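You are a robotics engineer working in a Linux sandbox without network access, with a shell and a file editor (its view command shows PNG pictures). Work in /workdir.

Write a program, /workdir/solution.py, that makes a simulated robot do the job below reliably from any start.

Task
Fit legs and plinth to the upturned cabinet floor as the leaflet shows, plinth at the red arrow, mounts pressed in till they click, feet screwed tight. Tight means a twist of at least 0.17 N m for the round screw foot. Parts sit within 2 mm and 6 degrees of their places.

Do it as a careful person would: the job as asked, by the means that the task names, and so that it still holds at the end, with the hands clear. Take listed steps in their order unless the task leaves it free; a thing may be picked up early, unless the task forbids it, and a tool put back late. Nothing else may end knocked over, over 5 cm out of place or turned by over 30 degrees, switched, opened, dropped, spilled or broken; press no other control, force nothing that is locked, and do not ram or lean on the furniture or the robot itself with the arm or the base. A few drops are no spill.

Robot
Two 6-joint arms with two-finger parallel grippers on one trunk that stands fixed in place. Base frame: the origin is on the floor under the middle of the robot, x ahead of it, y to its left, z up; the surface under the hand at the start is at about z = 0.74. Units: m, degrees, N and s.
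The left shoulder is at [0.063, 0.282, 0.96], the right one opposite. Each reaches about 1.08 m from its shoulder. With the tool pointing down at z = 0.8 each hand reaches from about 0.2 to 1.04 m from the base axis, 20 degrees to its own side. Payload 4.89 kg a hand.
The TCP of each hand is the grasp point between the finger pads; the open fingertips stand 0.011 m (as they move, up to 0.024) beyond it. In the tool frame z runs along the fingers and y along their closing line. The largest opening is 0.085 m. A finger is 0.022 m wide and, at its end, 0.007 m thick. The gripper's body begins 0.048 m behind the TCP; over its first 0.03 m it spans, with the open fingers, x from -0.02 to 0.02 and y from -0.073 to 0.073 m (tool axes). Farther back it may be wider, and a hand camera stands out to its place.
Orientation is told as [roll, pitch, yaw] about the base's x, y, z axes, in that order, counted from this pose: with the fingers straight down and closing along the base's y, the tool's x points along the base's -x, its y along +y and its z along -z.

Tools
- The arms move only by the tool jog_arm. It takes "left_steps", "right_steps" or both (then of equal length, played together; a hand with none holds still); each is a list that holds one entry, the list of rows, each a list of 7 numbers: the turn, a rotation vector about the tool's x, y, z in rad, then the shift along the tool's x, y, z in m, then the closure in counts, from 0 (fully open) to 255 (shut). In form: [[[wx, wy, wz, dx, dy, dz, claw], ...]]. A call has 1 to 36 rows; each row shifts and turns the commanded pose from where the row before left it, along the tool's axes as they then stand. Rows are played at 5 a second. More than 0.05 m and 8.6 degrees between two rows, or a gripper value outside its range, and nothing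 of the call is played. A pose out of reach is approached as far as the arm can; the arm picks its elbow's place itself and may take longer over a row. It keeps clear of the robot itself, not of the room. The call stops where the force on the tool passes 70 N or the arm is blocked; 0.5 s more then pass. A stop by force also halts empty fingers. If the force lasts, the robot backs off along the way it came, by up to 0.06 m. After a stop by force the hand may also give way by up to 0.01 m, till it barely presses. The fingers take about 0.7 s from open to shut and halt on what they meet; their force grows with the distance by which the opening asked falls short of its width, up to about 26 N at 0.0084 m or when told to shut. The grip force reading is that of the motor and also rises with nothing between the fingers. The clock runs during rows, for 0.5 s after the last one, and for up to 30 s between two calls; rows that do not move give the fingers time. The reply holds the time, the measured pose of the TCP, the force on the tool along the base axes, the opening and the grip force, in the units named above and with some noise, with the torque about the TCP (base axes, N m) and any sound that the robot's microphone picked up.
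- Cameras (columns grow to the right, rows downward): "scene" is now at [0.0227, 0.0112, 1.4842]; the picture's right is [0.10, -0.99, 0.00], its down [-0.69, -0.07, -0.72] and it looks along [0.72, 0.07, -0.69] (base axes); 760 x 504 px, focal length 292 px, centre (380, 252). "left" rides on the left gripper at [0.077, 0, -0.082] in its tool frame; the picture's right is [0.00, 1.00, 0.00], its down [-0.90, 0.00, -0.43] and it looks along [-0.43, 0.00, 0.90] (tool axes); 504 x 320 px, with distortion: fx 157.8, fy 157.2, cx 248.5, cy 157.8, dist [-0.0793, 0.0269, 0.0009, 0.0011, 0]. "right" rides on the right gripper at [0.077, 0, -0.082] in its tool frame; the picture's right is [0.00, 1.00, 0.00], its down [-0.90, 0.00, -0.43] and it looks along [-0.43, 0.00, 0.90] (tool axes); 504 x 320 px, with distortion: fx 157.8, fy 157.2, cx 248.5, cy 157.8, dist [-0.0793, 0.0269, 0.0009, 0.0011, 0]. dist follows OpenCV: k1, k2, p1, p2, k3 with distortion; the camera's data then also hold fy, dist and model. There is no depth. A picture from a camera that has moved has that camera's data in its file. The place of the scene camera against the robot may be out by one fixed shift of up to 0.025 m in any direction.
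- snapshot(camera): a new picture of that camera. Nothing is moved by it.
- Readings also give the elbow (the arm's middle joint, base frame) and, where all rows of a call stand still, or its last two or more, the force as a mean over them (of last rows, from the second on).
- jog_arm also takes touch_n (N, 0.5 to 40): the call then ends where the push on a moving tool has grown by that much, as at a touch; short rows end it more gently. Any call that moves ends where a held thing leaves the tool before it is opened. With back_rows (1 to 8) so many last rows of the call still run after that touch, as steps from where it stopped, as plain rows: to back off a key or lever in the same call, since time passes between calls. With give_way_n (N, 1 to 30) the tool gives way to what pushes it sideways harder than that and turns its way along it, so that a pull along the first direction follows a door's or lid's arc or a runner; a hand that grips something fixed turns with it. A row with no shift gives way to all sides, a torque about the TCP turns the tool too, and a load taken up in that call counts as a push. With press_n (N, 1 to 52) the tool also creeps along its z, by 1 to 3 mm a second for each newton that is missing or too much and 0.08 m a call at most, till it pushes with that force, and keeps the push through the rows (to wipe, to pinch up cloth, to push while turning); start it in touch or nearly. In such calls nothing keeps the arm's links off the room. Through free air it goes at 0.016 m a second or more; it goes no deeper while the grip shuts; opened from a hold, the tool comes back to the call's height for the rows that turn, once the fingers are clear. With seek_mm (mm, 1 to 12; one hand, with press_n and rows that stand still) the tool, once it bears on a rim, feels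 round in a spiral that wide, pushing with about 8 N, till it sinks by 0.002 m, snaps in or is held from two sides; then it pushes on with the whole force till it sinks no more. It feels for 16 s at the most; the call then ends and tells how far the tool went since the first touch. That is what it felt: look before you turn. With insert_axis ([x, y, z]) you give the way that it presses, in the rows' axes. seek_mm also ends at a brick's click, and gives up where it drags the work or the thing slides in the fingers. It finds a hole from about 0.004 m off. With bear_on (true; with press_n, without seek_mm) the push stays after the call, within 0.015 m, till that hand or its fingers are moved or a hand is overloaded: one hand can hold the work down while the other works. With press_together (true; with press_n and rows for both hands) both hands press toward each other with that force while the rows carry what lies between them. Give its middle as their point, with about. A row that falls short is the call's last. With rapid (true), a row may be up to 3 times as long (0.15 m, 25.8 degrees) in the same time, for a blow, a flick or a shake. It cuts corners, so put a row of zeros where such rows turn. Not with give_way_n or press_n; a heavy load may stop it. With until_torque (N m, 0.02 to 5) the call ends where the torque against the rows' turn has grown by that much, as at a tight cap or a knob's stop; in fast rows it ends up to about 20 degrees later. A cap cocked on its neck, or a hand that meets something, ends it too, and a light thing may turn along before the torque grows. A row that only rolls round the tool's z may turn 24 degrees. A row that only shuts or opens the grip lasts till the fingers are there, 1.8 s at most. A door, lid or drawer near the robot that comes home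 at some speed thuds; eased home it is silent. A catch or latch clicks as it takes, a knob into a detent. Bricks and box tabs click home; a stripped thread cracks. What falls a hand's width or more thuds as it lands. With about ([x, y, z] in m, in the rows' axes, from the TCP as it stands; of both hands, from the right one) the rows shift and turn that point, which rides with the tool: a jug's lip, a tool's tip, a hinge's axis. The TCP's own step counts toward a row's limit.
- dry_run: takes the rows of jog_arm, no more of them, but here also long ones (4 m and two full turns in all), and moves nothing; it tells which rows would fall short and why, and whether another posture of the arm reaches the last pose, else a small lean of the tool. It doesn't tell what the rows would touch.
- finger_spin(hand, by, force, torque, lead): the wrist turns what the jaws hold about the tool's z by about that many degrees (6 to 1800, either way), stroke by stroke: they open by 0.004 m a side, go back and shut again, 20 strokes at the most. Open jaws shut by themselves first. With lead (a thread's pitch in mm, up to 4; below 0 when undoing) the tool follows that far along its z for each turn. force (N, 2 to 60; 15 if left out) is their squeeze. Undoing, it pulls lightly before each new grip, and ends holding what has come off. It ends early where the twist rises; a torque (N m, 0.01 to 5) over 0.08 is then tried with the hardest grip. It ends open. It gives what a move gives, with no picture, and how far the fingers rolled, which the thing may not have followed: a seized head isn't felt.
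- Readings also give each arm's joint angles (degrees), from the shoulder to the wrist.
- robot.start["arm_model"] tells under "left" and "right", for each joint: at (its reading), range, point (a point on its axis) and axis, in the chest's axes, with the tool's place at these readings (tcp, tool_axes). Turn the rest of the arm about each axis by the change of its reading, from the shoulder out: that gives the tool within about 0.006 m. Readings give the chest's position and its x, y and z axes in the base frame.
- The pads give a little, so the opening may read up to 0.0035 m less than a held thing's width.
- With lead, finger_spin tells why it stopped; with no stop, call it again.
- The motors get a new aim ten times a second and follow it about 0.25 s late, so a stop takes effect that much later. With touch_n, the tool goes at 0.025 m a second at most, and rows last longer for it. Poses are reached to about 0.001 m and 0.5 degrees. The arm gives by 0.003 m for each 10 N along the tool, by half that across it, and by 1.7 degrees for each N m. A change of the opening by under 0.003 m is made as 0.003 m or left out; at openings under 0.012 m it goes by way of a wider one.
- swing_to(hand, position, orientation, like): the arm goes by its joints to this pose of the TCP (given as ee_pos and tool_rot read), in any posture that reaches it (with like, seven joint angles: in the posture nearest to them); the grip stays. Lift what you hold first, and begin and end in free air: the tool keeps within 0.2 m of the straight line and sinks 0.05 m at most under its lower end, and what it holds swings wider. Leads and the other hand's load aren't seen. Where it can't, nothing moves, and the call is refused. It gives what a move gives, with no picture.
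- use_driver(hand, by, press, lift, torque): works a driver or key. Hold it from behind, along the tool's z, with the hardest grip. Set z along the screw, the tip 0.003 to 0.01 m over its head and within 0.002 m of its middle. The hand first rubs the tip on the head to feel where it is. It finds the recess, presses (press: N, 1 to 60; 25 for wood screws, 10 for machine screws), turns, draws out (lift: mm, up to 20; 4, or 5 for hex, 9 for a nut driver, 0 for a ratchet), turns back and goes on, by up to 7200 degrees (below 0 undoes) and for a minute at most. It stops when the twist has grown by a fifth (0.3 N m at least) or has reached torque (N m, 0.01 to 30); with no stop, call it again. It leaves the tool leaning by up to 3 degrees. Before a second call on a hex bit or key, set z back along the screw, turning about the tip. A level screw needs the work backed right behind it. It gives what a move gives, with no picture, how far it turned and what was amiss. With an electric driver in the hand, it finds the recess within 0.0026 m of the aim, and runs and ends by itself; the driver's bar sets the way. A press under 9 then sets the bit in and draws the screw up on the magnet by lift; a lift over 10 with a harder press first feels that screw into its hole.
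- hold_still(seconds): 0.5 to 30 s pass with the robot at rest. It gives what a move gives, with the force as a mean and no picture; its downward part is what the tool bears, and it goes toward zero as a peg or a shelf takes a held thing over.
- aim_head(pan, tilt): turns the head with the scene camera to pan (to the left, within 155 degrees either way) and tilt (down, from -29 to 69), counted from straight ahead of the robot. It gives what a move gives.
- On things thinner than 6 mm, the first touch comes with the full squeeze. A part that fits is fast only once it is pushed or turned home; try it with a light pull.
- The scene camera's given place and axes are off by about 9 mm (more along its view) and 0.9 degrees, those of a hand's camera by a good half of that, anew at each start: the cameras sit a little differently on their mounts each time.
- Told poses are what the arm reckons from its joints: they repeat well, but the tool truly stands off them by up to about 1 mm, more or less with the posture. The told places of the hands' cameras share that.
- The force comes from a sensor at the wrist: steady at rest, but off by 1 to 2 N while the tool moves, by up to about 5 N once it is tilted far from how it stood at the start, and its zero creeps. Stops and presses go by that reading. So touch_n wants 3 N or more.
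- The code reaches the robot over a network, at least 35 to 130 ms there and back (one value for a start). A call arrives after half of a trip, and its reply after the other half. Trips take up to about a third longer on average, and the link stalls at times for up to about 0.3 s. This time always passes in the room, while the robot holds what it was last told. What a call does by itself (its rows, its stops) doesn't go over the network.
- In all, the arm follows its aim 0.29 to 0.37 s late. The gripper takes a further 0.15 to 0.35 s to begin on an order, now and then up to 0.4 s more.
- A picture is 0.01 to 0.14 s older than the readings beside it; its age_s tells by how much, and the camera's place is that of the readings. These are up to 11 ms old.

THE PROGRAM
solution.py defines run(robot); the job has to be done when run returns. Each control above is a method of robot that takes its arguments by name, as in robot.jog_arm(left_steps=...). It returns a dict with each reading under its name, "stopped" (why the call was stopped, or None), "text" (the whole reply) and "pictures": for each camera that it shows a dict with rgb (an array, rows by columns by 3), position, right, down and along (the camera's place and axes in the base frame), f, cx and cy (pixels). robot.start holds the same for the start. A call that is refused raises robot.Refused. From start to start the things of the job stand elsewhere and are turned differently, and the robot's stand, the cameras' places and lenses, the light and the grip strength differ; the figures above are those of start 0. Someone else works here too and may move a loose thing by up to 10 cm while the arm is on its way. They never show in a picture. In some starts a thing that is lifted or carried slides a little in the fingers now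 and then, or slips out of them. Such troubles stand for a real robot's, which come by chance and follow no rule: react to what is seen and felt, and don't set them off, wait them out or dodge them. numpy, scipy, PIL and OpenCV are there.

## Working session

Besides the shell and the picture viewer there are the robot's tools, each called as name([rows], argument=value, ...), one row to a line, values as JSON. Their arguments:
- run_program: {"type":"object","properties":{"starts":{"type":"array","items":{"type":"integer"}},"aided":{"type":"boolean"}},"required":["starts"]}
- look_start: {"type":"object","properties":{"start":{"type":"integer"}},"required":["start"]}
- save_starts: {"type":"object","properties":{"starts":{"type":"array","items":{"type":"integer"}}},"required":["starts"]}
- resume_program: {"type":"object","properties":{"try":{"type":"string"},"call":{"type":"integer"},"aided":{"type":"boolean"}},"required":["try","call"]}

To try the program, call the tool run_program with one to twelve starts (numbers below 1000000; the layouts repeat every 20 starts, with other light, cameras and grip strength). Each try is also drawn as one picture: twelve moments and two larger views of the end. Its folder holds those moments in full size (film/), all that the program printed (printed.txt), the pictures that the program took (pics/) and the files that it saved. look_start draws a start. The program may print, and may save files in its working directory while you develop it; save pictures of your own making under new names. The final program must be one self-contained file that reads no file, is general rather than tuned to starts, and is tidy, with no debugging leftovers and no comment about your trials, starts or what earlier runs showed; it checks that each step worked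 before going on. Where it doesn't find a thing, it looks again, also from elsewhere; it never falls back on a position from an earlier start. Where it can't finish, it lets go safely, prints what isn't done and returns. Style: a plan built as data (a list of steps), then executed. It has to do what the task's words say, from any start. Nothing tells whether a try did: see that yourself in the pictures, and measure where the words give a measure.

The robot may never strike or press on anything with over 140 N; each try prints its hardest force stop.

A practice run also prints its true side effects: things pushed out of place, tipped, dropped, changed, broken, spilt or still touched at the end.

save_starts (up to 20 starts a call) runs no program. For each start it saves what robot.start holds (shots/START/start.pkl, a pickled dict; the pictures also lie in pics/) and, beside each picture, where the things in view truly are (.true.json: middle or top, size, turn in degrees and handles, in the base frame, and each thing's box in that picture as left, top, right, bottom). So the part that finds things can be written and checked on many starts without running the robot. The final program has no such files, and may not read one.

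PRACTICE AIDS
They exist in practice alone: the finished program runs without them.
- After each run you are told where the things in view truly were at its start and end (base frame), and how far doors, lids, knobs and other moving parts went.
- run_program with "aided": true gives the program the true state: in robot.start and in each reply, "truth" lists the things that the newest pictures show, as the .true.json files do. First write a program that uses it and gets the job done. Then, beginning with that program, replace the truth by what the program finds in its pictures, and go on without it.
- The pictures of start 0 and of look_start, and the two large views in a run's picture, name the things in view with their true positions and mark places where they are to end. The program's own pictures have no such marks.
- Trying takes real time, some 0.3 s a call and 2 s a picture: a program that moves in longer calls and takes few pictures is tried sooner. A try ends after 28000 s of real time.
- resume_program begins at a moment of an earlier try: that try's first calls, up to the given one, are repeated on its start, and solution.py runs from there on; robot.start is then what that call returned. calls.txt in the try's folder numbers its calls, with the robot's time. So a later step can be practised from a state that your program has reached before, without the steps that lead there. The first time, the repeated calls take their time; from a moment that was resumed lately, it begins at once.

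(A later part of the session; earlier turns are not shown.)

```bash
cd /workdir; sed -n 290,580p dev/m7_job.py
```

```text
        room = np.where(reached & arm.inverse(lifted(tools, 0.08))[1], bench.clearance(*arm.balls(q, arm.gap, True), bench.things()), -1)
        tool = tools[(room - 0.01 * np.abs(np.abs(tools[:, 1, 3] - y) - 0.3)).argmax()]
        bench.engage(arm)
        bench.travel(arm, lifted(tool, 0.08))
        arm.push(-UP * 0.13, 5, 3 * MM)
        self.doubt = arm.pose[:3, 3]
        arm.fingers(arm.gap + 2 * SPARE)
        arm.line(lifted(tool, 0.08))

    # ---- fitting

    def carry(self, arm, step, seat):
        """Brings the part above its seat, through the other hand if need be; returns the arm and the part's goal."""
        for _ in range(3):
            self.gauge(arm)
            direct, other = self.places(arm, arm.part, step, seat), self.bench.other(arm)
            if direct.costs[0] > PASSING_COST:
                onward = self.places(other, arm.part, step, seat).costs
                if direct.costs[0] > (onward + GRASPS[step.shape].costs).min() + PASSING_COST and self.hand_over(arm, onward):
                    arm = other
                    continue
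            if np.isinf(direct.costs[0]):
                break
            self.bench.travel(arm, lifted(direct.tools[0], step.entry * MM + HOVER))
            return arm, direct.tools[0] @ arm.grip
        self.put_down(arm)
        raise Trouble(f"the {step.shape.name} has to be taken another way")

    def sight_seat(self, arm, step, goal):
        """The part's goal, corrected by where the hand's camera sees the floor and the thing that takes the part."""
        bench, view, before = self.bench, arm.look(), self.bench.floor.pose
        if not self.follow_floor([view], before) and not self.setbacks:
            raise Trouble("the floor is no longer where it was")
        goal = bench.floor.pose @ inv(before) @ goal
        host = min((p for p in bench.things() if p.shape is step.host), key=lambda p: norm(p.middle - goal[:3, 3]))
        others = bench.things(host) + self.held()
        seen = refine(host.shape, host.pose, [view], others, FINE, SLACK[host.shape])
        move = seen @ inv(host.pose) if match(host.shape, seen, [view], others) > 0.25 else np.eye(4)
        entry = apply(move, goal[:3, 3] + UP * step.entry * MM / 2)
        return goal, placed(turn("z", heading(move)) @ goal, np.r_[entry[:2], goal[2, 3]])

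    def insert(self, arm, step, target):
        """Pushes the part down onto its seat; where it bears on the rim, it feels for the way in or tries beside it."""
        def depth():
            return step.entry * MM - (arm.pose @ arm.grip - target)[2, 3]

        def lower(force):
            arm.push(-UP * (way - depth() + (4 + 0.7 * force) * MM), force, 1.4 * MM)

        def home(margin):
            return arm.heard.count("snap") > clicks if step.click else way - margin < depth() < way + 4.5 * MM

        way, clicks = (step.entry - step.thread) * MM, arm.heard.count("snap")
        if step.wide:
            arm.line(shift(*target[:3, 1] * -step.wide * MM) @ arm.aim)
        for nudge in NUDGES[:1 if step.feel else None]:
            arm.trim(lifted(target, (step.entry + 5) * MM) @ shift(*np.multiply(nudge, MM)) @ inv(arm.grip))
            lower(8 if step.feel else 4)
            for rim in (4 * MM, way / 2):
                if step.feel and depth() < rim and not home(0):
                    arm.play([arm.aim] * 2, press_n=9, seek_mm=5, insert_axis=list(map(float, -UP @ arm.aim[:3, :3])))
                if (0 if step.feel else 4 * MM) < depth() < way + 4.5 * MM and not home(2 * MM):
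                    lower(step.force)
            if home(3.7 * MM if step.exact else way / 2):
                return
            entered = depth() > way / 2
            arm.push(UP * (depth() + 15 * MM), 14)
            if entered:
                break
        raise Trouble(f"the {step.shape.name} does not go in")

    def place(self, step, seats):
        """Brings a part onto one of the seats and lets go of it."""
        arm = next((a for a in self.arms if a.part), None)
        if arm:
            seat = min(seats, key=lambda s: self.places(arm, arm.part, step, s).costs[0])
        else:
            arm, seat = self.fetch(step, seats)
        arm, goal = self.carry(arm, step, seat)
        goal, target = self.sight_seat(arm, step, goal)
        self.insert(arm, step, target)
        self.bench.fitted.append(Part(step.shape, lifted(goal, step.thread * MM)))
        self.placed = Placed(arm, self.bench.fitted[-1], seat, inv(self.bench.floor.pose) @ arm.pose, arm.gap)
        self.let_go(arm)

    def confirm(self, step, arm, part, seat):
        """Checks that a part sits on its seat or on the thread above it; one that does not counts as loose again."""
        bench, home = self.bench, placed(part.pose, self.seat_pose(seat)[:3, 3])
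        poses = [lifted(home, height * MM) for height in range(0, step.thread + 1, 4)]
        for again in (False, True):
            views = self.close_views(arm, part, (-45, 45, 0, 90, -90)) if again else [arm.look()]
            seen = best_fit(part.shape, poses, views, bench.things(part), (2, 2, 3, 2, 2, 3))
            nearest = lifted(home, np.clip((seen.pose - home)[2, 3], 0, step.thread * MM))
            distance, degrees = apart(seen.pose, nearest)
            if seen.score > (0.2 if again else 0.3) and distance < 3.5 * MM and degrees < 5:
                part.pose = nearest if apart(part.pose, nearest)[0] > 3 * MM else part.pose
                return
        bench.fitted.remove(part)
        bench.loose.append(Part(part.shape, seen.pose, 0.35))
        self.placed = None
        raise Trouble(f"the {part.shape.name} does not sit right")

    def true_up(self):
        """Measures the plinth against the floor, and shifts it onto its seat by the part that was fitted last."""
        bench, arm = self.bench, self.placed.arm
        plinth = next(p for p in bench.fitted if p.shape is PLINTH)
        for attempt in range(4):
            arm.fingers(OPEN)
            views = self.floor_views(arm)
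            if not (views and self.follow_floor(views, bench.floor.pose)):
                raise Trouble("the floor is no longer where it was")
            seen = best_fit(PLINTH, [plinth.pose], views, bench.things(plinth), (3, 3, 0.2, 1.5, 0.1, 1))
            error = max(apart(seen.pose, plinth.pose)[0], norm(seen.middle - plinth.middle))
            if error < 0.9 * MM or attempt == 3:
                break
            tool = bench.floor.pose @ self.placed.tool
            goal = plinth.pose @ inv(seen.pose) @ tool
            arm.fingers(self.placed.width + SPARE)
            bench.travel(arm, backed(tool, STANDOFF))
            self.take(arm, tool, self.placed.width)
            arm.line(goal, MM)
            self.placed = self.placed._replace(tool=inv(bench.floor.pose) @ goal)
            self.let_go(arm)
        if error > 2 * MM:
            print(f"the plinth stays {error / MM:.1f} mm off its place")

    def stroke(self, arm, at, span, free):
        """Turns the gripped foot by span degrees, slowly after the first free ones, or till it bears the full twist.

        at gives the tool's pose for an angle. Returns how far it turned.
        """
        turned = 0.0
        while turned < span:
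            pace, end = (arm.turning_pace(), min(span, free)) if turned < free else (3, span)
            angles = np.linspace(turned, end, int((end - turned) / pace) + 2)[1:]
            stopped = arm.play([lifted(at(a), -min(a / 20, 1) * MM) for a in angles], until_torque=0.16, rapid=pace > 8)
            turned = (heading(at(0) @ inv(arm.pose)) + 10) % 360 - 10 if stopped else end
            if stopped and "torque" not in stopped:
                raise Trouble(f"the foot is blocked: {stopped}")
            give = -UP * MM
            for _ in range(14 if stopped else 0):
                arm.settle()
                if arm.twist(self.placed.part.middle) > TWIST:
                    return turned
                turned, give = turned + 1.5, give + (arm.force - np.clip(arm.force, -3, 3)) * 0.1 * MM
                arm.play([shift(*give) @ at(turned)])
        return turned

    def screw(self, step, foot, seat):
        """Screws a foot down its thread, stroke by stroke, till it is tight."""
        def height():
            return (foot.pose - self.seat_pose(seat))[2, 3]

        def at(degrees, sinking=1):
            sunk = min(THREAD_PITCH * degrees / 360 * sinking, height())
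            return lifted(foot.pose, -sunk) @ turn("z", -degrees) @ grasp

        bench, grasps, home = self.bench, GRASPS[FOOT], lifted(foot.pose, -height())
        options = [place_options(bench, arm, foot, home, step.thread * MM, grasps.tools, grasps.widths) for arm in self.arms]
        costs = np.array([o.costs + grasps.costs + norm(arm.pose[:3, 3] - foot.middle) for arm, o in zip(self.arms, options)])
        k, best = np.unravel_index((costs + self.jitter(costs.shape)).argmin(), costs.shape)
        if np.isinf(costs[k, best]):
            raise Trouble("the foot cannot be got at")
        arm, grasp, gap = self.arms[k], inv(home) @ options[k].tools[best], options[k].gaps[best]
        ring = np.array(FOOT.alike(home)) @ grasp
        span = strokes(arm, ring, bench.effort(arm, ring, gap, step.thread * MM, foot))[0]
        bench.engage(arm)
        arm.fingers(gap)
        bench.travel(arm, backed(at(0), STANDOFF))
        self.follow_floor([arm.look()], bench.floor.pose)
        self.take(arm, at(0), grasps.widths[best])
        try:
            while abs(arm.gap - grasps.widths[best]) < 4.5 * MM and height() > -5 * MM:
                turned = self.stroke(arm, at, span, 360 * height() / THREAD_PITCH - 110)
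                foot.pose, held = lifted(foot.pose, -THREAD_PITCH * turned / 360), arm.twist(foot.middle)
                arm.fingers(gap)
                if turned < span or held - arm.twist(foot.middle) > 0.75 * TWIST:
                    arm.settle()
                    if held - arm.twist(foot.middle) > 0.75 * TWIST and height() < 2.5 * MM:
                        foot.pose = lifted(foot.pose, -height())
                        return
                    break
                self.listen()
                arm.play([at(a, 0) for a in np.linspace(turned, 0, int(turned / arm.turning_pace()) + 2)[1:]], rapid=True)
                arm.fingers(0)
            raise Trouble("the foot does not come tight")
        finally:
            self.let_go(arm, gap)

    def sprung(self):
        """Whether a mount was heard to spring out, and not to click in again."""
        return any("pop" in arm.heard.split("snap")[-1] for arm in self.arms)

    def listen(self):
        if self.sprung():
            raise Trouble("a mount has sprung out")

    def fit(self, step, seats):
        """Fits one part of a step; returns the seat that it filled."""
        if not self.placed:
            self.place(step, seats)
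        arm, part, seat = self.placed[:3]
        if not step.click:
            self.confirm(step, arm, part, seat)
        if step.exact:
            self.true_up()
        if step.thread:
            self.screw(step, part, seat)
        self.listen()
        self.placed = None
        return seat

    # ---- setbacks

    def jitter(self, shape):
        """Random costs that grow with the setbacks, so that another way gets its turn."""
        return self.rng.uniform(0, 0.4 * self.setbacks, shape)

    def press_mounts(self):
        """Presses down on what stands on each site, the latest first, till the mount that sprang out clicks in again."""
        bench, arms = self.bench, [arm for arm in self.arms if not arm.part]
        sites = sorted((p for p in bench.fitted if p.shape is MOUNT), key=lambda p: norm(p.middle - bench.fitted[-1].middle))
        for mount in sites:
            top = max((p for p in bench.fitted if norm((p.pose - mount.pose)[:2, 3]) < 5 * MM), key=lambda p: p.bounds[1][2])
            gap, spot = 0.026 if top is mount else 0.01, shift(*mount.pose[:2, 3], top.bounds[1][2] + 0.02)
            tools = np.array([spot @ turn("z", yaw) @ turn("y", -lean) @ DOWN @ shift(z=-fingertip(gap))
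                              for yaw in (-30, 0, 30) for lean in range(0, 45, 5)])
            costs = np.array([bench.effort(arm, lifted(tools, -0.025), gap, 0.025, top) if top is not mount else
                              bench.effort(arm, tools, gap) for arm in arms])
            k, best = np.unravel_index(costs.argmin(), costs.shape)
            if np.isfinite(costs[k, best]):
                arm, clicks = arms[k], arms[k].heard.count("snap")
                bench.engage(arm)
                arm.fingers(gap)
                bench.travel(arm, tools[best])
                arm.push(-UP * 0.05, self.plan[0].force, 1.4 * MM)
                arm.line(tools[best])
                if arm.heard.count("snap") > clicks:
                    break
        for arm in self.arms:
            arm.heard = ""

    def recover(self):
        """Gets the hands clear after a setback, looks for what has moved or was dropped, and presses a sprung mount in."""
        bench = self.bench
        for arm in self.arms:
            arm.settle()
            if arm.lost_at is not None:
                self.doubt, arm.lost_at = arm.lost_at, None
            if arm.pose[2, 3] < SAFE_Z + 0.03:
                arm.push(UP * 0.03, 15)
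        holder = next((arm for arm in self.arms if arm.part), None)
        arm = bench.other(holder) if holder else min(self.arms, key=lambda a: norm(a.pose[:3, 3] - bench.floor.middle))
        arm.fingers(OPEN)
        views = self.floor_views(arm, self.rng.uniform(-20, 20))
        if views and not self.follow_floor(views, bench.floor.pose):
            self.follow_floor(views, find_board(FLOOR, views, bench.floor.pose, 0.12).pose)
        if holder and self.setbacks % 3 == 0:
            self.put_down(holder)
        if self.doubt is not None and not any(arm.part for arm in self.arms):
            point, self.doubt = self.doubt, None
            self.search(point)
        if self.sprung():
            self.press_mounts()

    def persist(self, action, *arguments):
        """Carries an action out, recovering from setbacks a number of times."""
        for self.setbacks in range(14):
            try:
                if self.setbacks and self.bench:
                    self.recover()
                return action(*arguments)
            except (Trouble, self.robot.Refused) as trouble:
                print(f"setback: {trouble}")
        raise Trouble("too many setbacks")

    def stand_back(self):
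        """Lays down whatever is still held and takes the hands clear."""
        for arm in self.arms:
            if arm.part:
                self.put_down(arm)
        for arm in self.arms:
            self.bench.park(arm)
```

```bash
cd /workdir; cat dev/debug.py dev/lib.py dev/build.py dev/sub.py dev/py; ls dev; ls runs | tail -20
```

```text
# ======================= development hooks (not part of the final program)
import pickle, time, traceback, sys, warnings; warnings.simplefilter('ignore')
from PIL import Image
np.set_printoptions(suppress=True, linewidth=200, precision=1)
LOG = open('log.txt', 'w', buffering=1); STATE = dict(calls=0, t=0, truth=[], depth=0, pic=0, last={})
def log(*a): print('%4d %6.1f' % (STATE['calls'], STATE['t']), '  ' * STATE['depth'], *a, file=LOG)
def pp(T): return '%s %s' % (np.round(T[:3, 3] * 1e3, 1), np.round(Rotation.from_matrix(T[:3, :3]).as_euler('xyz', degrees=True), 1))
class Spy:
    def __init__(s, robot): s.r = robot; s.start = robot.start; s.Refused = robot.Refused; s.last = robot.start
    def __getattr__(s, name):
        def f(**k):
            STATE['calls'] += 1
            rep = getattr(s.r, name)(**k); STATE['t'] = rep.get('t', STATE['t'])
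            if name == 'snapshot':
                STATE['truth'] = rep.get('truth', [])
            s.last = rep
            extra = [l for l in rep['text'].split('\n') if not l.startswith(('left_', 'right_', 't:', 'chest', 'head ', 'left joints', 'right joints'))]
            extra = [l for l in extra if 'as much as was asked' not in l and 'torque grew' not in l]
            if name != 'snapshot' and extra: log('>>', name, {a: b for a, b in k.items() if 'steps' not in a}, extra)
            return rep
        return f
def crop(view, parts, tag, w=130, size=390):
    c = np.round(view.project(parts[0].middle)); w = 260 if parts[0].shape in (PLINTH, FLOOR) else 180 if parts[0].shape is VENT else w; sc = size / w
    if parts[0].shape in (PLINTH, FLOOR): c = np.clip(c, (130, 130), (374, 190))
    x0, y0 = c - w / 2
    im = cv2.warpAffine(view.picture['rgb'], np.array([[sc, 0, -x0 * sc], [0, sc, -y0 * sc]], float), (size, size), flags=cv2.INTER_CUBIC)
    im = (255 * (im / 255.) ** .75).astype(np.uint8)
    for p, col in zip(parts, ((255, 0, 255), (0, 255, 255))):
        e = visible(p.shape, p.pose, view, [q for q in parts if q is not p])[0]
        for q in (view.project(apply(p.pose, p.shape.points[e])) - (x0, y0)) * sc: cv2.circle(im, (int(round(q[0])), int(round(q[1]))), 1, col, -1)
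    im = im[::-1, ::-1].copy(); cv2.putText(im, '%d %s' % (STATE['calls'], tag), (3, 16), 0, .55, (255, 255, 0), 2)
    return im
def shot(views, parts, tag, w=130):
    Image.fromarray(np.hstack([crop(v, parts, tag, w) for v in views])).save('dbg_%04d_%s.jpg' % (STATE['calls'], tag.split()[0]), quality=88)
def true_of(part):
    T = [t for t in STATE['truth'] if t['name'].endswith(part.shape.name)]
    if not T: return ''
    t = min(T, key=lambda t: norm(part.middle - t['centre']))
    return 'err %s tilt %.1f/%s yaw %.0f/%s' % ((part.middle - t['centre']) * 1e3, angle(part.pose[:3, 2], UP), t.get('tilt'), heading(part.pose), t.get('yaw'))
def hook(cls, name, before=None, after=None):
    f = getattr(cls, name)
    def g(self, *a, **k):
        ctx = before(self, *a, **k) if before else None
        STATE['depth'] += 1
        try: r = f(self, *a, **k)
        except Trouble as e:
            if not getattr(e, 'told', 0): log('!!', name, e); e.told = 1
            raise
        finally: STATE['depth'] -= 1
        if after: after(self, r, ctx, *a, **k)
        return r
    setattr(cls, name, g)
_match, _look = match, Arm.look
def match(shape, pose, views, others=()):
    s = _match(shape, pose, views, others); STATE['last'] = dict(part=Part(shape, pose, s), views=views); return s
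def look(self, *a):
    v = STATE['view'] = _look(self, *a); v.call = STATE['calls']; v.side = self.side; v.truth = STATE['truth']; return v
Arm.look = look
def dump(job):
    S = dict(arms=[{k: v for k, v in vars(a).items() if k not in ('robot', 'part')} | dict(held=a.part and (a.part.shape.name, a.part.score)) for a in job.arms],
             floor=job.bench.floor.pose, boards=[(p.shape.name if p.shape is LEAFLET else TRAYS.index(p.shape), p.pose) for p in job.bench.boards],
             loose=[(p.shape.name, p.pose, p.score) for p in job.bench.loose], fitted=[(p.shape.name, p.pose) for p in job.bench.fitted], t=STATE['t'])
    pickle.dump(S, open('state_%04d.pkl' % STATE['calls'], 'wb'))
def restore(robot, path):
    S = pickle.load(open(path, 'rb')); SH = {s.shape.name: s.shape for s in PLAN} | dict(leaflet=LEAFLET) | dict(enumerate(TRAYS))
    _init, Arm.__init__ = Arm.__init__, lambda *a: None
    job = Job(robot, PLAN); Arm.__init__ = _init
    for a, d in zip(job.arms, S['arms']):
        a.lost_at = None; vars(a).update(d); a.robot = robot; a.part = d['held'] and Part(SH[d['held'][0]], np.eye(4), d['held'][1])
        if a.bias.ndim == 2: a.bias = (a.bias @ S['floor'] - S['floor'])[:3, 3]
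    b = job.bench = Bench(job.arms, S['floor']); b.boards = [Part(SH[n], p) for n, p in S['boards']]
    b.loose = [Part(SH[n], p, s) for n, p, s in S['loose']]; b.fitted = [Part(SH[n], p) for n, p in S['fitted']]
    STATE['calls'] = int(path[-8:-4]); return job
def record(**k):
    with open('rec.pkl', 'ab') as f: pickle.dump(dict(call=STATE['calls'], truth=STATE['truth'], **k), f)
def meta(v): return dict(hands=v.hands, frame=v.frame, told=v.told, pose=v.pose, white=v.white, call=v.call, side=v.side, shared=v.error is not None, truth=v.truth)
def things(job, but=None): return [(TRAYS.index(p.shape) if p.shape in TRAYS else p.shape.name, p.pose) for p in job.bench.things(but)]
def fmt(a): return 'F %s T %s gap %.1f' % (a.force, np.array2string(a.torque, precision=2), a.gap * 1e3)
def gauged(s, r, c, arm):
    L = STATE['last']; sh = arm.part.shape
    log('gauge %.2f' % L['part'].score, pp(placed(arm.grip @ inv(c), apply(arm.grip, sh.middle) - apply(c, sh.middle))), 'bias', L['views'][1].error * 1e3, 'gap %.1f' % (arm.gap * 1e3), 'z %.0f' % (arm.pose[2, 3] * 1e3), true_of(Part(sh, shift(*arm.bias) @ arm.pose @ arm.grip)))
    shot(L['views'], [L['part']], 'gauge', 110); record(kind='gauge', shape=sh.name, nominal=c, grip=arm.grip, views=[meta(v) for v in L['views']], tool=shift(*arm.bias) @ arm.pose)
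def sighted(s, r, c, arm, step, goal):
    L = STATE['last']; held = Part(step.shape, arm.pose @ arm.grip)
    log('seat %.2f' % L['part'].score, 'floor', (r[0] - goal)[:3, 3] * 1e3, '%.1f' % heading(r[0] @ inv(goal)), 'host', (r[1] - r[0])[:3, 3] * 1e3, '%.1f' % heading(r[1] @ inv(r[0])), 'tool', arm.side, pp(arm.pose @ DOWN), true_of(Part(step.shape, shift(*arm.bias) @ held.pose)))
    shot([STATE['view']], [L['part'], held], 'seat'); record(kind='seat', shape=step.shape.name, view=meta(STATE['view']), goal=r[0], target=r[1], held=held.pose, things=things(s), floor=c)
hook(Job, 'fit', lambda s, step, seats: (dump(s), log('FIT', step.shape.name, len(seats), 'setbacks', s.setbacks)))
hook(Job, 'update', None, lambda s, r, c, regions: log('update', [(p.shape.name, round(float(p.score), 2), *map(int, p.middle[:2] * 1e3)) for p in s.bench.loose], 'missing', [m.name for m in s.missing()]))
hook(Job, 'take_stock', None, lambda s, r, c: log('stock', pp(s.bench.floor.pose), [(a.bias * 1e3, a.offset[:3] * 1e3) for a in s.arms], [(round(float(p.score), 2), pp(p.pose)) for p in s.bench.boards]))
hook(Job, 'choose', None, lambda s, r, c, *a: log('choose', r[2].side, pp(r[0].pose), '%.2f' % r[0].score, r[1]))
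hook(Job, 'inspect', lambda s, arm, part: part.pose, lambda s, r, c, arm, part: (log('inspect %.2f' % part.score, pp(part.pose), 'moved %.1f' % (norm(apply(c, part.shape.middle) - part.middle) * 1e3), true_of(part)), shot(r, [part], 'inspect'), record(kind='inspect', shape=part.shape.name, before=c, after=part.pose, views=[meta(v) for v in r], things=things(s, part))))
hook(Job, 'best_grasp', None, lambda s, r, c, arm, part, *a: log('grasp', pp(GRASPS[part.shape].tools[r[0]] @ DOWN), 'tool', pp(r[1] @ DOWN), 'gap %.0f' % (r[2] * 1e3)))
hook(Job, 'take', lambda s, arm, tool, w: log('take, last match %.2f' % STATE['last']['part'].score, true_of(STATE['last']['part'])), lambda s, r, c, arm, tool, w: log('took', pp(inv(tool) @ arm.pose), fmt(arm), 'want %.1f' % (w * 1e3)))
hook(Job, 'gauge', lambda s, arm: arm.grip, gauged)
hook(Job, 'sight_seat', lambda s, *a: s.bench.floor.pose, sighted)
hook(Arm, 'push', None, lambda a, r, c, way, force, *x: (r or a.part and 'target' in STATE) and log('push', way * 1e3, force, 'short %.1f' % (r * 1e3), fmt(a), pp(inv(STATE['target']) @ a.pose @ a.grip) if a.part and 'target' in STATE else ''))
def confirmed(s, r, c, step, arm, part, seat):
    L = STATE['last']; log('confirm %.2f' % L['part'].score, len(L['views']), pp(inv(placed(part.pose, s.seat_pose(seat)[:3, 3])) @ L['part'].pose), true_of(Part(part.shape, shift(*arm.bias) @ L['part'].pose))); shot(L['views'], [L['part']], 'confirm')
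hook(Job, 'confirm', None, confirmed)
hook(Job, 'stroke', lambda s, arm, *a: (arm.force, STATE.update(tw=[])), lambda s, r, c, arm, at, span, free: log('stroke', arm.side, 'span %d free %.0f turned %.0f' % (span, free, r), 'F0', c[0], fmt(arm), 'twist %.2f' % _twist(arm, s.placed.part.middle), 'lean %.0f' % angle(arm.pose[:3, 2], -UP), ' '.join('%.2f' % t for t in STATE['tw'])))
_twist = Arm.twist
hook(Arm, 'twist', None, lambda a, r, c, *x: STATE['tw'].append(r))
hook(Job, 'follow_floor', lambda s, *a: s.bench.floor.pose, lambda s, r, c, views, rough: (not r or len(views) > 1 or s.placed) and log('follow', r, len(views), '%.2f' % STATE['last']['part'].score, pp(placed(s.bench.floor.pose @ inv(c), (s.bench.floor.pose - c)[:3, 3]))))
for _n in ('hand_over', 'put_down', 'recover', 'search', 'survey', 'screw', 'press_mounts', 'true_up'):
    if hasattr(Job, _n): hook(Job, _n, lambda s, *a, _n=_n: log(_n.upper()))
_best_fit = best_fit
def best_fit(shape, poses, views, others=(), slack=(9, 9, 9, 20, 20, 20)):
    r = _best_fit(shape, poses, views, others, slack); STATE['last'] = dict(part=r, views=views)
    if shape is PLINTH and slack[4] == 0.1:
        f = next((t for t in STATE['truth'] if 'floor' in t['name']), None)
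        log('plinth %.2f' % r.score, len(views), pp(inv(poses[0]) @ r.pose), 'middle', (apply(inv(poses[0]) @ r.pose, PLINTH.middle) - PLINTH.middle) * 1e3,
            'truth', f and [(t['name'][-6:], apply(inv(shift(*f['centre']) @ turn('z', f['yaw'])), np.array(t['centre'])) * 1e3, t['tilt']) for t in STATE['truth'] if t['name'].endswith(('plinth', 'vent'))])
        record(kind='true', shape='plinth', nominal=poses[0], seen=r.pose, views=[meta(v) for v in views], things=[(TRAYS.index(p.shape) if p.shape in TRAYS else p.shape.name, p.pose) for p in others])
    return r
_settle = Arm.settle
def settle(a, *x):
    _settle(a, *x); STATE['rest'] = (STATE.get('rest', [0]) + [a.force[2]])[-2:]
Arm.settle = settle
hook(Job, 'fetch', None, lambda s, r, c, step, seats: log('load %s %.2f' % (step.shape.name, STATE['rest'][0] - STATE['rest'][1])))
hook(Bench, 'travel'); hook(Job, 'carry');
#EXPERIMENT
hook(Job, 'insert', lambda s, arm, step, target: STATE.update(target=target), lambda s, r, c, *a: (log('inserted'), STATE.pop('target')))
_run = run
def run(robot):
    t0 = time.time(); robot = Spy(robot)
    try:
        if RESUME:
            job = restore(robot, RESUME); n = 0
            for step in PLAN:
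                seats = [s for s in step.seats if not any(p.shape is step.shape and norm((p.pose - job.seat_pose(s))[:3, 3]) < .01 for p in job.bench.fitted)]
                while seats and n < LIMIT:
                    seats.remove(job.persist(job.fit, step, seats)); print(step.shape.name, 'fitted'); n += 1
            job.stand_back()
        else: _run(robot)
    except Exception: log(traceback.format_exc()); print(traceback.format_exc()[-700:])
    log('END wall %.0f' % (time.time() - t0))
import glob, pickle, sys, time
sys.path.insert(0,'/workdir/dev')
from mont import mont
for _f in sorted(glob.glob('/workdir/dev/m[0-9]_*.py')):
    exec(compile(open(_f).read(), _f, 'exec'), globals())
def overlay(view, parts, others=None, sc=3, box=None, gamma=.8, col=(255,0,255)):
    im=view.picture['rgb']
    if box is None: box=(0,0,im.shape[1],im.shape[0])
    x0,y0,w,h=box
    im=cv2.warpAffine(im,np.array([[sc,0,-x0*sc],[0,sc,-y0*sc]],float),(int(w*sc),int(h*sc)),flags=cv2.INTER_CUBIC)
    im=(255*(im/255.)**gamma).astype(np.uint8)
    for p in parts:
        e,o,_=visible(p.shape,p.pose,view,[q for q in (parts if others is None else others) if q is not p])
        for q in (view.project(apply(p.pose,p.shape.points[e]))-(x0,y0))*sc:
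            cv2.circle(im,(int(round(q[0])),int(round(q[1]))),1 if sc>2.5 else 0,col,-1)
    return im[::-1,::-1].copy() if view.hands else im
def closeup(view, part, w=90, sc=4, others=(), h=None, **k):
    h=h or w
    c=np.round(view.project(part.middle))
    return overlay(view,[part],others,sc,(c[0]-w/2,c[1]-h/2,w,h),**k)
def pp(T): return '%s %s'%(np.round(T[:3,3]*1e3,1),np.round(Rotation.from_matrix(T[:3,:3]).as_euler('xyz',degrees=True),1))

def toolT(s):
    T=np.eye(4); T[:3,:3]=s['R']; T[:3,3]=s['p']; return T

NAMES={'green plinth':PLINTH,'grey leg mount':MOUNT,'orange plinth catch':CATCH,'round screw foot':FOOT,'silver plinth vent':VENT,'square black leg':LEG}
def load(n,tags=('survey',)):
    d=pickle.load(open(f'/workdir/data/s{n}.pkl','rb')); cal=pickle.load(open('/workdir/data/cal.pkl','rb'))[n]
    V={side:[View(s,cal[side][0],cal[side][2],[(toolT(s),s['gap'])]) for s in d['shots'] if s['side']==side and s['tag'] in tags] for side in cal}
    return V,cal,[t for t in d['truth'] if t['name'] in NAMES]

import json, os
from PIL import Image
def pics(run):
    """[(call, side, picture)] of a run's hand pictures"""
    d='/workdir/runs/'+run
    calls=[int(l.split()[0]) for l in open(d+'/calls.txt') if 'snapshot' in l]
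    files=sorted([f for f in glob.glob(d+'/pics/*.png') if not os.path.basename(f).startswith('000_')],key=lambda f:int(os.path.basename(f).split('_')[0]))
    out=[]
    for c,f in zip(calls,files):
        out.append((c,f[:-4].split('_')[-1],f))
    return out
def picture(f):
    p=json.load(open(f[:-4]+'.json')); p['rgb']=np.array(Image.open(f).convert('RGB')); return p
CAMT=np.eye(4); _a=np.radians(25.5); CAMT[:3]=np.column_stack([(0,1,0),(-np.cos(_a),0,-np.sin(_a)),(-np.sin(_a),0,np.cos(_a)),(0.077,0,-0.082)])
def view_of(f,offset=np.zeros(6),white=np.ones(3),gap=.085):
    p=picture(f); v=View(p); return View(p,offset,white,[(v.told@inv(CAMT),gap)])

SH={s.name:s for s in (MOUNT,LEG,CATCH,FOOT,VENT,PLINTH,LEAFLET,FLOOR)}|dict(enumerate(TRAYS))|{'tray':TRAYS[0]}
def records(run):
    out=[]
    with open(f'/workdir/runs/{run}/rec.pkl','rb') as f:
        while True:
            try: out.append(pickle.load(f))
            except EOFError: return out
@functools.lru_cache(None)
def picfiles(run): return {c:f for c,s,f in pics(run)}
def rebuild(run,m,error=None):
    v=View(picture(picfiles(run)[m['call']]),np.zeros(6),m['white'],m['hands'],m['frame'],error if m['shared'] else None); v.pose=m['pose']; return v
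def restore(path):
    S = pickle.load(open('/workdir/runs/'+path+'.pkl', 'rb'))
    _init, Arm.__init__ = Arm.__init__, lambda *a: None
    job = Job(None, PLAN); Arm.__init__ = _init
    for a,d in zip(job.arms,S['arms']):
        a.lost_at=None; vars(a).update(d); a.part = d['held'] and Part(SH[d['held'][0]], np.eye(4), d['held'][1])
    b = job.bench = Bench(job.arms, S['floor']); b.boards = [Part(SH[n], p) for n, p in S['boards']]
    b.loose = [Part(SH[n], p, s) for n, p, s in S['loose']]; b.fitted = [Part(SH[n], p) for n, p in S['fitted']]
    return job
np.set_printoptions(suppress=True,linewidth=200,precision=1)
def views_between(run,J,a,b):
    out=[]
    for c,s,f in pics(run):
        if a<=c<=b and s in('left','right'):
            arm=J.arms[s=='right']; v=view_of(f); w=View(v.picture,arm.offset,arm.white,v.hands,shift(*-arm.bias)); w.side=s; w.call=c; out.append(w)
    return out
import glob,sys,re,os
src=''.join(open(f).read().strip('\n')+'\n\n\n' for f in sorted(glob.glob('/workdir/dev/m[0-9]_*.py'))).rstrip('\n')+'\n'
if sys.argv[1]=='debug':
    src+='\nRESUME, LIMIT = %r, %s\n'%(('/workdir/runs/'+sys.argv[2]) if len(sys.argv)>2 else None, sys.argv[3] if len(sys.argv)>3 else 99)+open('/workdir/dev/debug.py').read().replace('#EXPERIMENT',open(os.environ['EXP']).read() if 'EXP' in os.environ else '')
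open('/workdir/solution.py','w').write(src); compile(src,'solution.py','exec'); print(src.count('\n'),'lines')
def sub(f,a,b):
    s=open('/workdir/dev/'+f).read(); assert s.count(a)==1,(f,a,s.count(a)); open('/workdir/dev/'+f,'w').write(s.replace(a,b))
#!/bin/bash
cd /workdir/dev; OMP_NUM_THREADS=1 PYTHONPATH=/workdir/dev:$PYTHONPATH exec python3 "$@"
__pycache__
base0.py
brief.sh
build.py
cal0.py
col0.py
ctx.sh
debug.py
delta1.pkl
dims.py
exp.py
floor0.py
lib.py
look.py
m0_head.py
m1_shapes.py
m2_vision.py
m3_find.py
m4_arm.py
m5_bench.py
m6_grasps.py
m7_job.py
m8_plan.py
mont.py
py
sub.py
survey_solution.py
t1.py
t2.py
t_blob.py
t_cal.py
t_det.py
t_grip0.py
t_ortho.py
t_plan.py
t_sift.py
t_stock.py
t_stock2.py
t_tray.py
x_seek.py
x_small.py
016_start107
016_start112
016_start119
017_start106
018_start120
018_start121
018_start122
018_start123
018_start124
018_start125
018_start128
018_start129
019_start130
019_start131
019_start133
019_start134
019_start135
019_start136
019_start137
019_start138
```

```bash
cd /workdir; for r in runs/018_* runs/019_*; do echo "== $r"; grep -A12 'slipped out\|fell from' $r/log.txt | grep -v '^--' | grep 'slipped\|fell\|SEARCH\|update\|SURVEY\|FIT\|inspect' | cut -c1-230; done 2>/dev/null | head -120
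```

```text
== runs/018_start120
== runs/018_start121
== runs/018_start122
== runs/018_start123
== runs/018_start124
 454  750.9          !! travel the leg slipped out of the fingers
 472  772.9    SEARCH
 486  793.8      update [('plinth', 0.71, 816, -345), ('vent', 0.38, 879, 315), ('foot', 0.62, 752, 287), ('foot', 0.59, 713, -369), ('foot', 0.58, 750, -469), ('foot', 0.58, 770, 396), ('catch', 0.54, 580, 203), ('catch', 0.48, 6
 486  793.8  FIT leg 1 setbacks 1
 494  808.9      inspect 0.66 [782.5  43.1 777.1] [89.4 -1.1 17. ] moved 0.5 err [-0.5  0.4  0.3] tilt 89.4/90 yaw 17/-73.0
 535  873.9          !! travel the leg slipped out of the fingers
 553  895.6    SEARCH
 571  919.0      update [('plinth', 0.71, 816, -345), ('vent', 0.38, 879, 315), ('foot', 0.62, 752, 287), ('foot', 0.59, 713, -369), ('foot', 0.58, 750, -469), ('foot', 0.58, 770, 396), ('catch', 0.54, 580, 203), ('catch', 0.48, 6
 571  919.0  FIT leg 1 setbacks 2
 580  932.4      inspect 0.67 [773.9 -96.8 777.3] [  90.3    0.4 -135.4] moved 0.4 err [-0.5 -0.1  0.2] tilt 90.3/90 yaw -135/-135.0
== runs/018_start125
== runs/018_start128
 264  469.7        !! travel the mount slipped out of the fingers
 283  494.4    SEARCH
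 297  514.2      update [('vent', 0.41, 871, 249), ('plinth', 0.72, 867, -339), ('foot', 0.68, 764, -451), ('leg', 0.66, 773, 194), ('foot', 0.6, 780, 350), ('foot', 0.58, 751, 447), ('foot', 0.56, 805, -362), ('leg', 0.55, 1012, 
 297  514.2  FIT mount 1 setbacks 1
 304  527.8      inspect 0.44 [ 711.6 -137.8  772.4] [27.8 -0.7 74.6] moved 0.4 err [-1.5  0.3  0.1] tilt 27.8/28 yaw 75/-106.0
 504  872.3          !! travel the leg slipped out of the fingers
 522  895.5    SEARCH
 535  912.0      update [('vent', 0.41, 871, 249), ('plinth', 0.72, 867, -339), ('foot', 0.68, 764, -451), ('foot', 0.6, 780, 350), ('foot', 0.58, 751, 447), ('foot', 0.56, 805, -362), ('catch', 0.54, 673, 200), ('catch', 0.48, 66
 535  912.0  FIT leg 1 setbacks 1
 542  923.1      inspect 0.63 [944.9 162.8 757.4] [ 89.9   0.1 130.8] moved 0.1 err [-1.5  0.2  0.5] tilt 89.9/90 yaw 131/36.0
1781 2926.1      !! travel the foot slipped out of the fingers
1782 2931.4      !! travel the foot slipped out of the fingers
1800 2955.0    SEARCH
1813 2972.5      update [('vent', 0.41, 871, 249), ('plinth', 0.72, 867, -339)] missing ['foot']
== runs/018_start129
== runs/019_start130
 313  542.5          !! travel the leg slipped out of the fingers
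 331  565.6    SEARCH
 347  589.1      update [('leg', 0.63, 881, -151), ('foot', 0.62, 836, -399), ('catch', 0.6, 728, -201), ('foot', 0.57, 860, -318), ('leg', 0.52, 870, -231), ('vent', 0.28, 942, 302), ('plinth', 0.47, 934, -283), ('catch', 0.47, 6
 347  589.1  FIT leg 4 setbacks 1
 355  603.0      inspect 0.60 [ 846.1 -120.6  777.7] [ 90.6   0.4 160.6] moved 0.5 err [2.  0.8 0.5] tilt 90.6/90 yaw 161/-19.0
== runs/019_start131
== runs/019_start133
 935 1566.9        !! push the foot slipped out of the fingers
 954 1591.0    SEARCH
 967 1607.6      update [('foot', 0.56, 673, 488), ('plinth', 0.56, 788, -296), ('foot', 0.56, 683, -317)] missing ['vent']
 967 1607.6  FIT foot 2 setbacks 1
 974 1623.0      inspect 0.43 [ 683.9 -317.5  774.7] [-0.1  0.1 -0.1] moved 0.7 err [-0.1 -1.5  0.4] tilt 0.2/0 yaw -0/-88.0
== runs/019_start134
== runs/019_start135
== runs/019_start136
 435  734.8          !! travel the leg slipped out of the fingers
 453  757.6    SEARCH
 467  777.8      update [('vent', 0.39, 963, 294), ('foot', 0.59, 758, -479), ('plinth', 0.57, 849, -325), ('foot', 0.49, 747, 416), ('foot', 0.49, 777, 326), ('foot', 0.46, 772, -364), ('catch', 0.45, 676, 200), ('catch', 0.44, 6
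 467  777.8  FIT leg 1 setbacks 1
 474  789.2      inspect 0.60 [ 764.4 -181.9  769.9] [ 92.2  28.  -92.6] moved 0.9 err [1.8 0.4 0.2] tilt 92.0/91 yaw -93/-93.0
 580  980.7        !! travel the catch slipped out of the fingers
 598 1003.2    SEARCH
 611 1019.5      update [('vent', 0.39, 963, 294), ('foot', 0.59, 758, -479), ('plinth', 0.57, 849, -325), ('foot', 0.49, 747, 416), ('foot', 0.49, 777, 326), ('foot', 0.46, 772, -364), ('catch', 0.44, 651, -245), ('catch', 0.52, 
 611 1019.5  FIT catch 2 setbacks 1
 618 1030.4      inspect 0.55 [746.7 -30.1 760.1] [   0.     0.9 -143.5] moved 0.3 err [1.6 0.9 0. ] tilt 0.9/0 yaw -143/-144.0
 701 1163.5        !! travel the catch slipped out of the fingers
 719 1188.1    SEARCH
 733 1207.9      update [('vent', 0.39, 963, 294), ('foot', 0.59, 758, -479), ('plinth', 0.57, 849, -325), ('foot', 0.49, 747, 416), ('foot', 0.49, 777, 326), ('foot', 0.46, 772, -364), ('catch', 0.39, 794, 146)] missing []
 733 1207.9  FIT catch 1 setbacks 1
 740 1219.2      inspect 0.50 [786.9 138.1 756.5] [  7.6  11.2 131. ] moved 0.2 err [ 1.4  0.2 -0.1] tilt 13.6/13 yaw 131/131.0
== runs/019_start137
 113  173.5        !! travel the mount slipped out of the fingers
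 132  196.4    SEARCH
 146  215.4      update [('vent', 0.35, 875, 298), ('mount', 0.61, 624, 332), ('mount', 0.56, 716, 475), ('mount', 0.52, 669, -399), ('foot', 0.48, 766, -410), ('leg', 0.47, 775, -178), ('leg', 0.47, 814, 270), ('catch', 0.45, 755
 146  215.4  FIT mount 4 setbacks 1
 154  232.8      inspect 0.50 [ 668.9 -399.3  761.4] [ 0.9  0.4 88.2] moved 0.8 err [ 2.  -1.2 -0.1] tilt 1.0/0 yaw 88/-92.0
 580  933.8          !! travel the mount slipped out of the fingers
 598  955.3    SEARCH
 612  974.4      update [('vent', 0.35, 875, 298), ('foot', 0.48, 766, -410), ('leg', 0.47, 775, -178), ('leg', 0.47, 814, 270), ('catch', 0.45, 755, 294), ('leg', 0.44, 771, -246), ('catch', 0.43, 673, -205), ('plinth', 0.43, 872
 612  974.4  FIT mount 2 setbacks 1
 619  988.5      inspect 0.43 [ 771.6 -130.2  788.2] [-164.5   63.8   93.8] moved 0.7 err [ 1.2 -0.9  1.4] tilt 115.2/114 yaw 94/-88.0
1022 1635.0        !! gauge the mount slipped out of the fingers
1041 1663.2    SEARCH
1059 1688.1      update [('vent', 0.35, 875, 298), ('foot', 0.48, 766, -410), ('leg', 0.47, 775, -178), ('leg', 0.47, 814, 270), ('catch', 0.45, 755, 294), ('leg', 0.44, 771, -246), ('catch', 0.43, 673, -205), ('plinth', 0.43, 872
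1059 1688.1  FIT mount 2 setbacks 8
1066 1700.5      inspect 0.49 [ 835.6 -149.5  774.8] [165.9  15.1  39.3] moved 1.3 err [ 1.3 -0.7  1.8] tilt 159.5/162 yaw 39/40.0
1128 1802.0        !! travel the mount slipped out of the fingers
1146 1823.9    SEARCH
1159 1839.7      update [('vent', 0.35, 875, 298), ('foot', 0.48, 766, -410), ('leg', 0.47, 775, -178), ('leg', 0.47, 814, 270), ('catch', 0.45, 755, 294), ('leg', 0.44, 771, -246), ('catch', 0.43, 673, -205), ('plinth', 0.43, 872
1159 1839.7  FIT mount 2 setbacks 9
1166 1851.8      inspect 0.43 [673.6 107.1 772.5] [ -1.1  -0.  -83. ] moved 0.6 err [ 1.7 -0.9  1. ] tilt 1.1/0 yaw -83/-83.0
== runs/019_start138
```

```bash
cd /workdir; for r in runs/018_* runs/019_*; do echo "== $r"; awk '/FIT plinth/{f=1} /FIT vent/{f=0} f' $r/log.txt | grep 'gauge\|!!\|inspect' | cut -c1-200; done 2>/dev/null | head -80
```

```text
== runs/018_start120
1143 2194.0      inspect 0.57 [ 927.8 -243.8  749.2] [  0.2  -0.2 -90.4] moved 1.2 err [ 1.  -0.7  0.1] tilt 0.3/0 yaw -90/-91.0
1169 2238.9      gauge 0.65 [0.8 0.6 1. ] [-1.5  0.6  0.5] bias [ 0.2 -0.7 -0.4] gap 16.0 z 1002 err [ 0.5 -0.2  0.6] tilt 41.1/40 yaw 0/1.0
== runs/018_start121
1034 1792.2      inspect 0.83 [ 830.4 -250.5  740.2] [-0.   0.1 86.8] moved 0.1 err [0.9 0.8 0.1] tilt 0.1/0 yaw 87/87.0
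1060 1832.6      gauge 0.69 [-0.2  0.3  0.2] [0.2 0.2 0.1] bias [ 0.7 -0.4  0.8] gap 16.1 z 1002 err [-0.  -0.1  0.3] tilt 40.3/40 yaw 180/180.0
1065 1844.8      !! sight_seat the floor is no longer where it was
1101 1901.9      gauge 0.75 [ 0.4 -0.4  5.4] [0.  0.1 0.1] bias [-0.2  0.3  0.9] gap 16.1 z 1003 err [-0.8 -0.   1.8] tilt 40.2/40 yaw 160/160.0
== runs/018_start122
1230 2212.1      inspect 0.69 [ 931.6 -364.9  747.3] [ -1.8   2.8 -36. ] moved 0.9 err [ 1.   0.5 -0. ] tilt 3.3/3 yaw -36/-36.0
1256 2254.7      gauge 0.64 [-0.3 -0.1  0.5] [ 0.1 -0.1 -0.1] bias [-0.9  1.1  0.1] gap 16.0 z 1001 err [ 1.1 -1.2  0.6] tilt 39.7/40 yaw -180/-180.0
1261 2260.4      !! sight_seat the floor is no longer where it was
1298 2325.8      gauge 0.67 [0.4 0.3 7. ] [ 0.8 -0.  -0.1] bias [-0.9 -0.1 -0. ] gap 16.0 z 1003 err [ 1.8 -1.8 -0.7] tilt 40.8/40 yaw -20/-20.0
== runs/018_start123
1236 2304.6      inspect 0.62 [ 962.7 -340.   749.3] [ -0.    0.1 -91.3] moved 0.6 err [ 1.2 -0.2  0.2] tilt 0.1/0 yaw -91/-91.0
1263 2350.4      gauge 0.59 [0.1 0.6 1.9] [0.  0.4 0.2] bias [-0.3 -0.7  0.4] gap 16.0 z 1004 err [-0.3  0.8 -1.7] tilt 39.9/40 yaw -0/0.0
== runs/018_start124
1192 2025.8      inspect 0.70 [ 811.5 -344.1  749.2] [  0.1   0.1 -90.6] moved 1.1 err [-1.2 -0.2  0.1] tilt 0.1/0 yaw -91/-90.0
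1219 2065.9      gauge 0.66 [ 0.3  0.5 -0. ] [0.1 0.1 0.2] bias [-0.4 -0.6  0.5] gap 16.1 z 1003 err [-0.3 -0.3  0. ] tilt 40.1/40 yaw -0/-1.0
1224 2074.4      !! insert the arm did not get to its place
1260 2134.0      gauge 0.64 [ 1.3 -0.2  5.3] [ 0.4 -0.2 -0. ] bias [ 0.4 -0.3  0.7] gap 16.1 z 1002 err [ 0.3 -0.2  0.1] tilt 40.4/40 yaw -20/-20.0
== runs/018_start125
1218 2089.9      inspect 0.57 [ 818.6 -287.3  749.9] [  0.1   0.  -89.3] moved 0.9 err [-2.1 -0.2  0.8] tilt 0.1/0 yaw -89/-89.0
1245 2129.1      gauge 0.61 [0.2 0.4 1.4] [ 0.3  0.2 -0. ] bias [ 1.3 -0.9  0.8] gap 15.9 z 1002 err [-0.7  0.3 -0.9] tilt 40.0/40 yaw 180/179.0
== runs/018_start128
== runs/018_start129
== runs/019_start130
1281 2416.2      inspect 0.58 [ 930.1 -283.4  749.3] [ -0.1   0.1 -87.6] moved 0.4 err [1.6 1.7 0.1] tilt 0.1/0 yaw -88/-88.0
1305 2456.6      gauge 0.56 [0.6 0.1 0. ] [-0.   0.1 -0. ] bias [ 0.2 -0.4  0.3] gap 16.0 z 1002 err [-0.3  0.2  0.5] tilt 40.0/40 yaw -180/180.0
1319 2486.6      !! insert the plinth does not go in
1358 2551.4      gauge 0.56 [1.2 0.1 5.1] [ 0.  -0.2  0. ] bias [-0.1 -0.5  0.2] gap 16.0 z 1042 err [-0.6 -0.2  0.7] tilt 50.0/50 yaw 180/180.0
== runs/019_start131
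1042 1887.1      inspect 0.47 [ 855.6 -378.4  749.2] [  0.1   0.1 -85.3] moved 1.3 err [-0.1 -1.1  0.1] tilt 0.1/0 yaw -85/-85.0
1057 1914.9      !! fetch the plinth is caught in something
1096 1970.4      inspect 0.41 [ 855.9 -378.7  749.1] [ -0.   -0.1 -85.5] moved 0.5 err [-0.7 -1.3  0. ] tilt 0.1/0 yaw -85/-85.0
1124 2018.2      gauge 0.57 [ 0.1 -0.1 -0.4] [-0.   0.6  0.1] bias [-0.2 -1.   0.4] gap 16.0 z 1002 err [-0.1 -0.6 -0.4] tilt 40.2/40 yaw 160/160.0
== runs/019_start133
1211 2048.3      inspect 0.63 [ 783.9 -296.3  749.4] [  0.1   0.1 -92.5] moved 0.2 err [ 0.2 -2.5  0.4] tilt 0.1/0 yaw -93/-92.0
1239 2089.1      gauge 0.65 [-0.   0.3  0.3] [ 0.1 -0.   0.2] bias [-0.1 -0.3  0.2] gap 16.0 z 1001 err [ 0.6 -0.8 -0. ] tilt 39.8/40 yaw -0/0.0
== runs/019_start134
1204 2146.2      inspect 0.55 [ 786.6 -192.4  748.9] [  0.1   0.  -88.4] moved 0.6 err [-2.1  1.7 -0.2] tilt 0.1/0 yaw -88/-88.0
1221 2174.2      !! fetch the plinth is caught in something
1266 2236.4      inspect 0.66 [ 786.9 -192.5  749.1] [  0.3  -0.  -88.4] moved 0.1 err [-2.   1.6  0.1] tilt 0.3/0 yaw -88/-88.0
1293 2272.9      gauge 0.59 [ 1.   0.2 -0.3] [ 0.   0.1 -0.2] bias [0.4 1.7 0.2] gap 16.0 z 1001 err [-0.2  0.8 -0.3] tilt 61.0/61 yaw 173/173.0
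== runs/019_start135
1013 1832.1      inspect 0.56 [ 788.3 -197.2  749.2] [  0.    0.  -93.8] moved 1.0 err [-1.3  1.5  0.1] tilt 0.0/0 yaw -94/-94.0
1041 1875.8      gauge 0.62 [0.9 0.2 0.6] [-0.  -0.2  0.3] bias [-0.1 -0.   0.6] gap 16.1 z 1003 err [-0.8 -0.1  0.2] tilt 40.0/40 yaw -0/0.0
== runs/019_start136
1276 2222.0      inspect 0.53 [ 845.4 -326.5  749.2] [  0.1   0.1 -92.1] moved 1.2 err [1.7 0.3 0.1] tilt 0.1/0 yaw -92/-93.0
1302 2263.0      gauge 0.59 [-0.8  0.2  0.6] [-0.  -0.1  0.1] bias [ 0.6 -0.3  0.3] gap 15.9 z 1001 err [ 0.3 -0.5  0.2] tilt 39.9/40 yaw -0/0.0
== runs/019_start137
== runs/019_start138
1183 2183.8      inspect 0.75 [ 755.9 -394.7  749.2] [-0.  -0.  86.1] moved 2.0 err [-2.5  2.6  0.1] tilt 0.0/0 yaw 86/86.0
1209 2225.8      gauge 0.61 [0.5 0.5 0.7] [ 0.1 -0.1  0.3] bias [1.5 0.5 0.3] gap 16.0 z 1002 err [ 0.  -0.2 -0.9] tilt 40.1/40 yaw 180/-180.0
```

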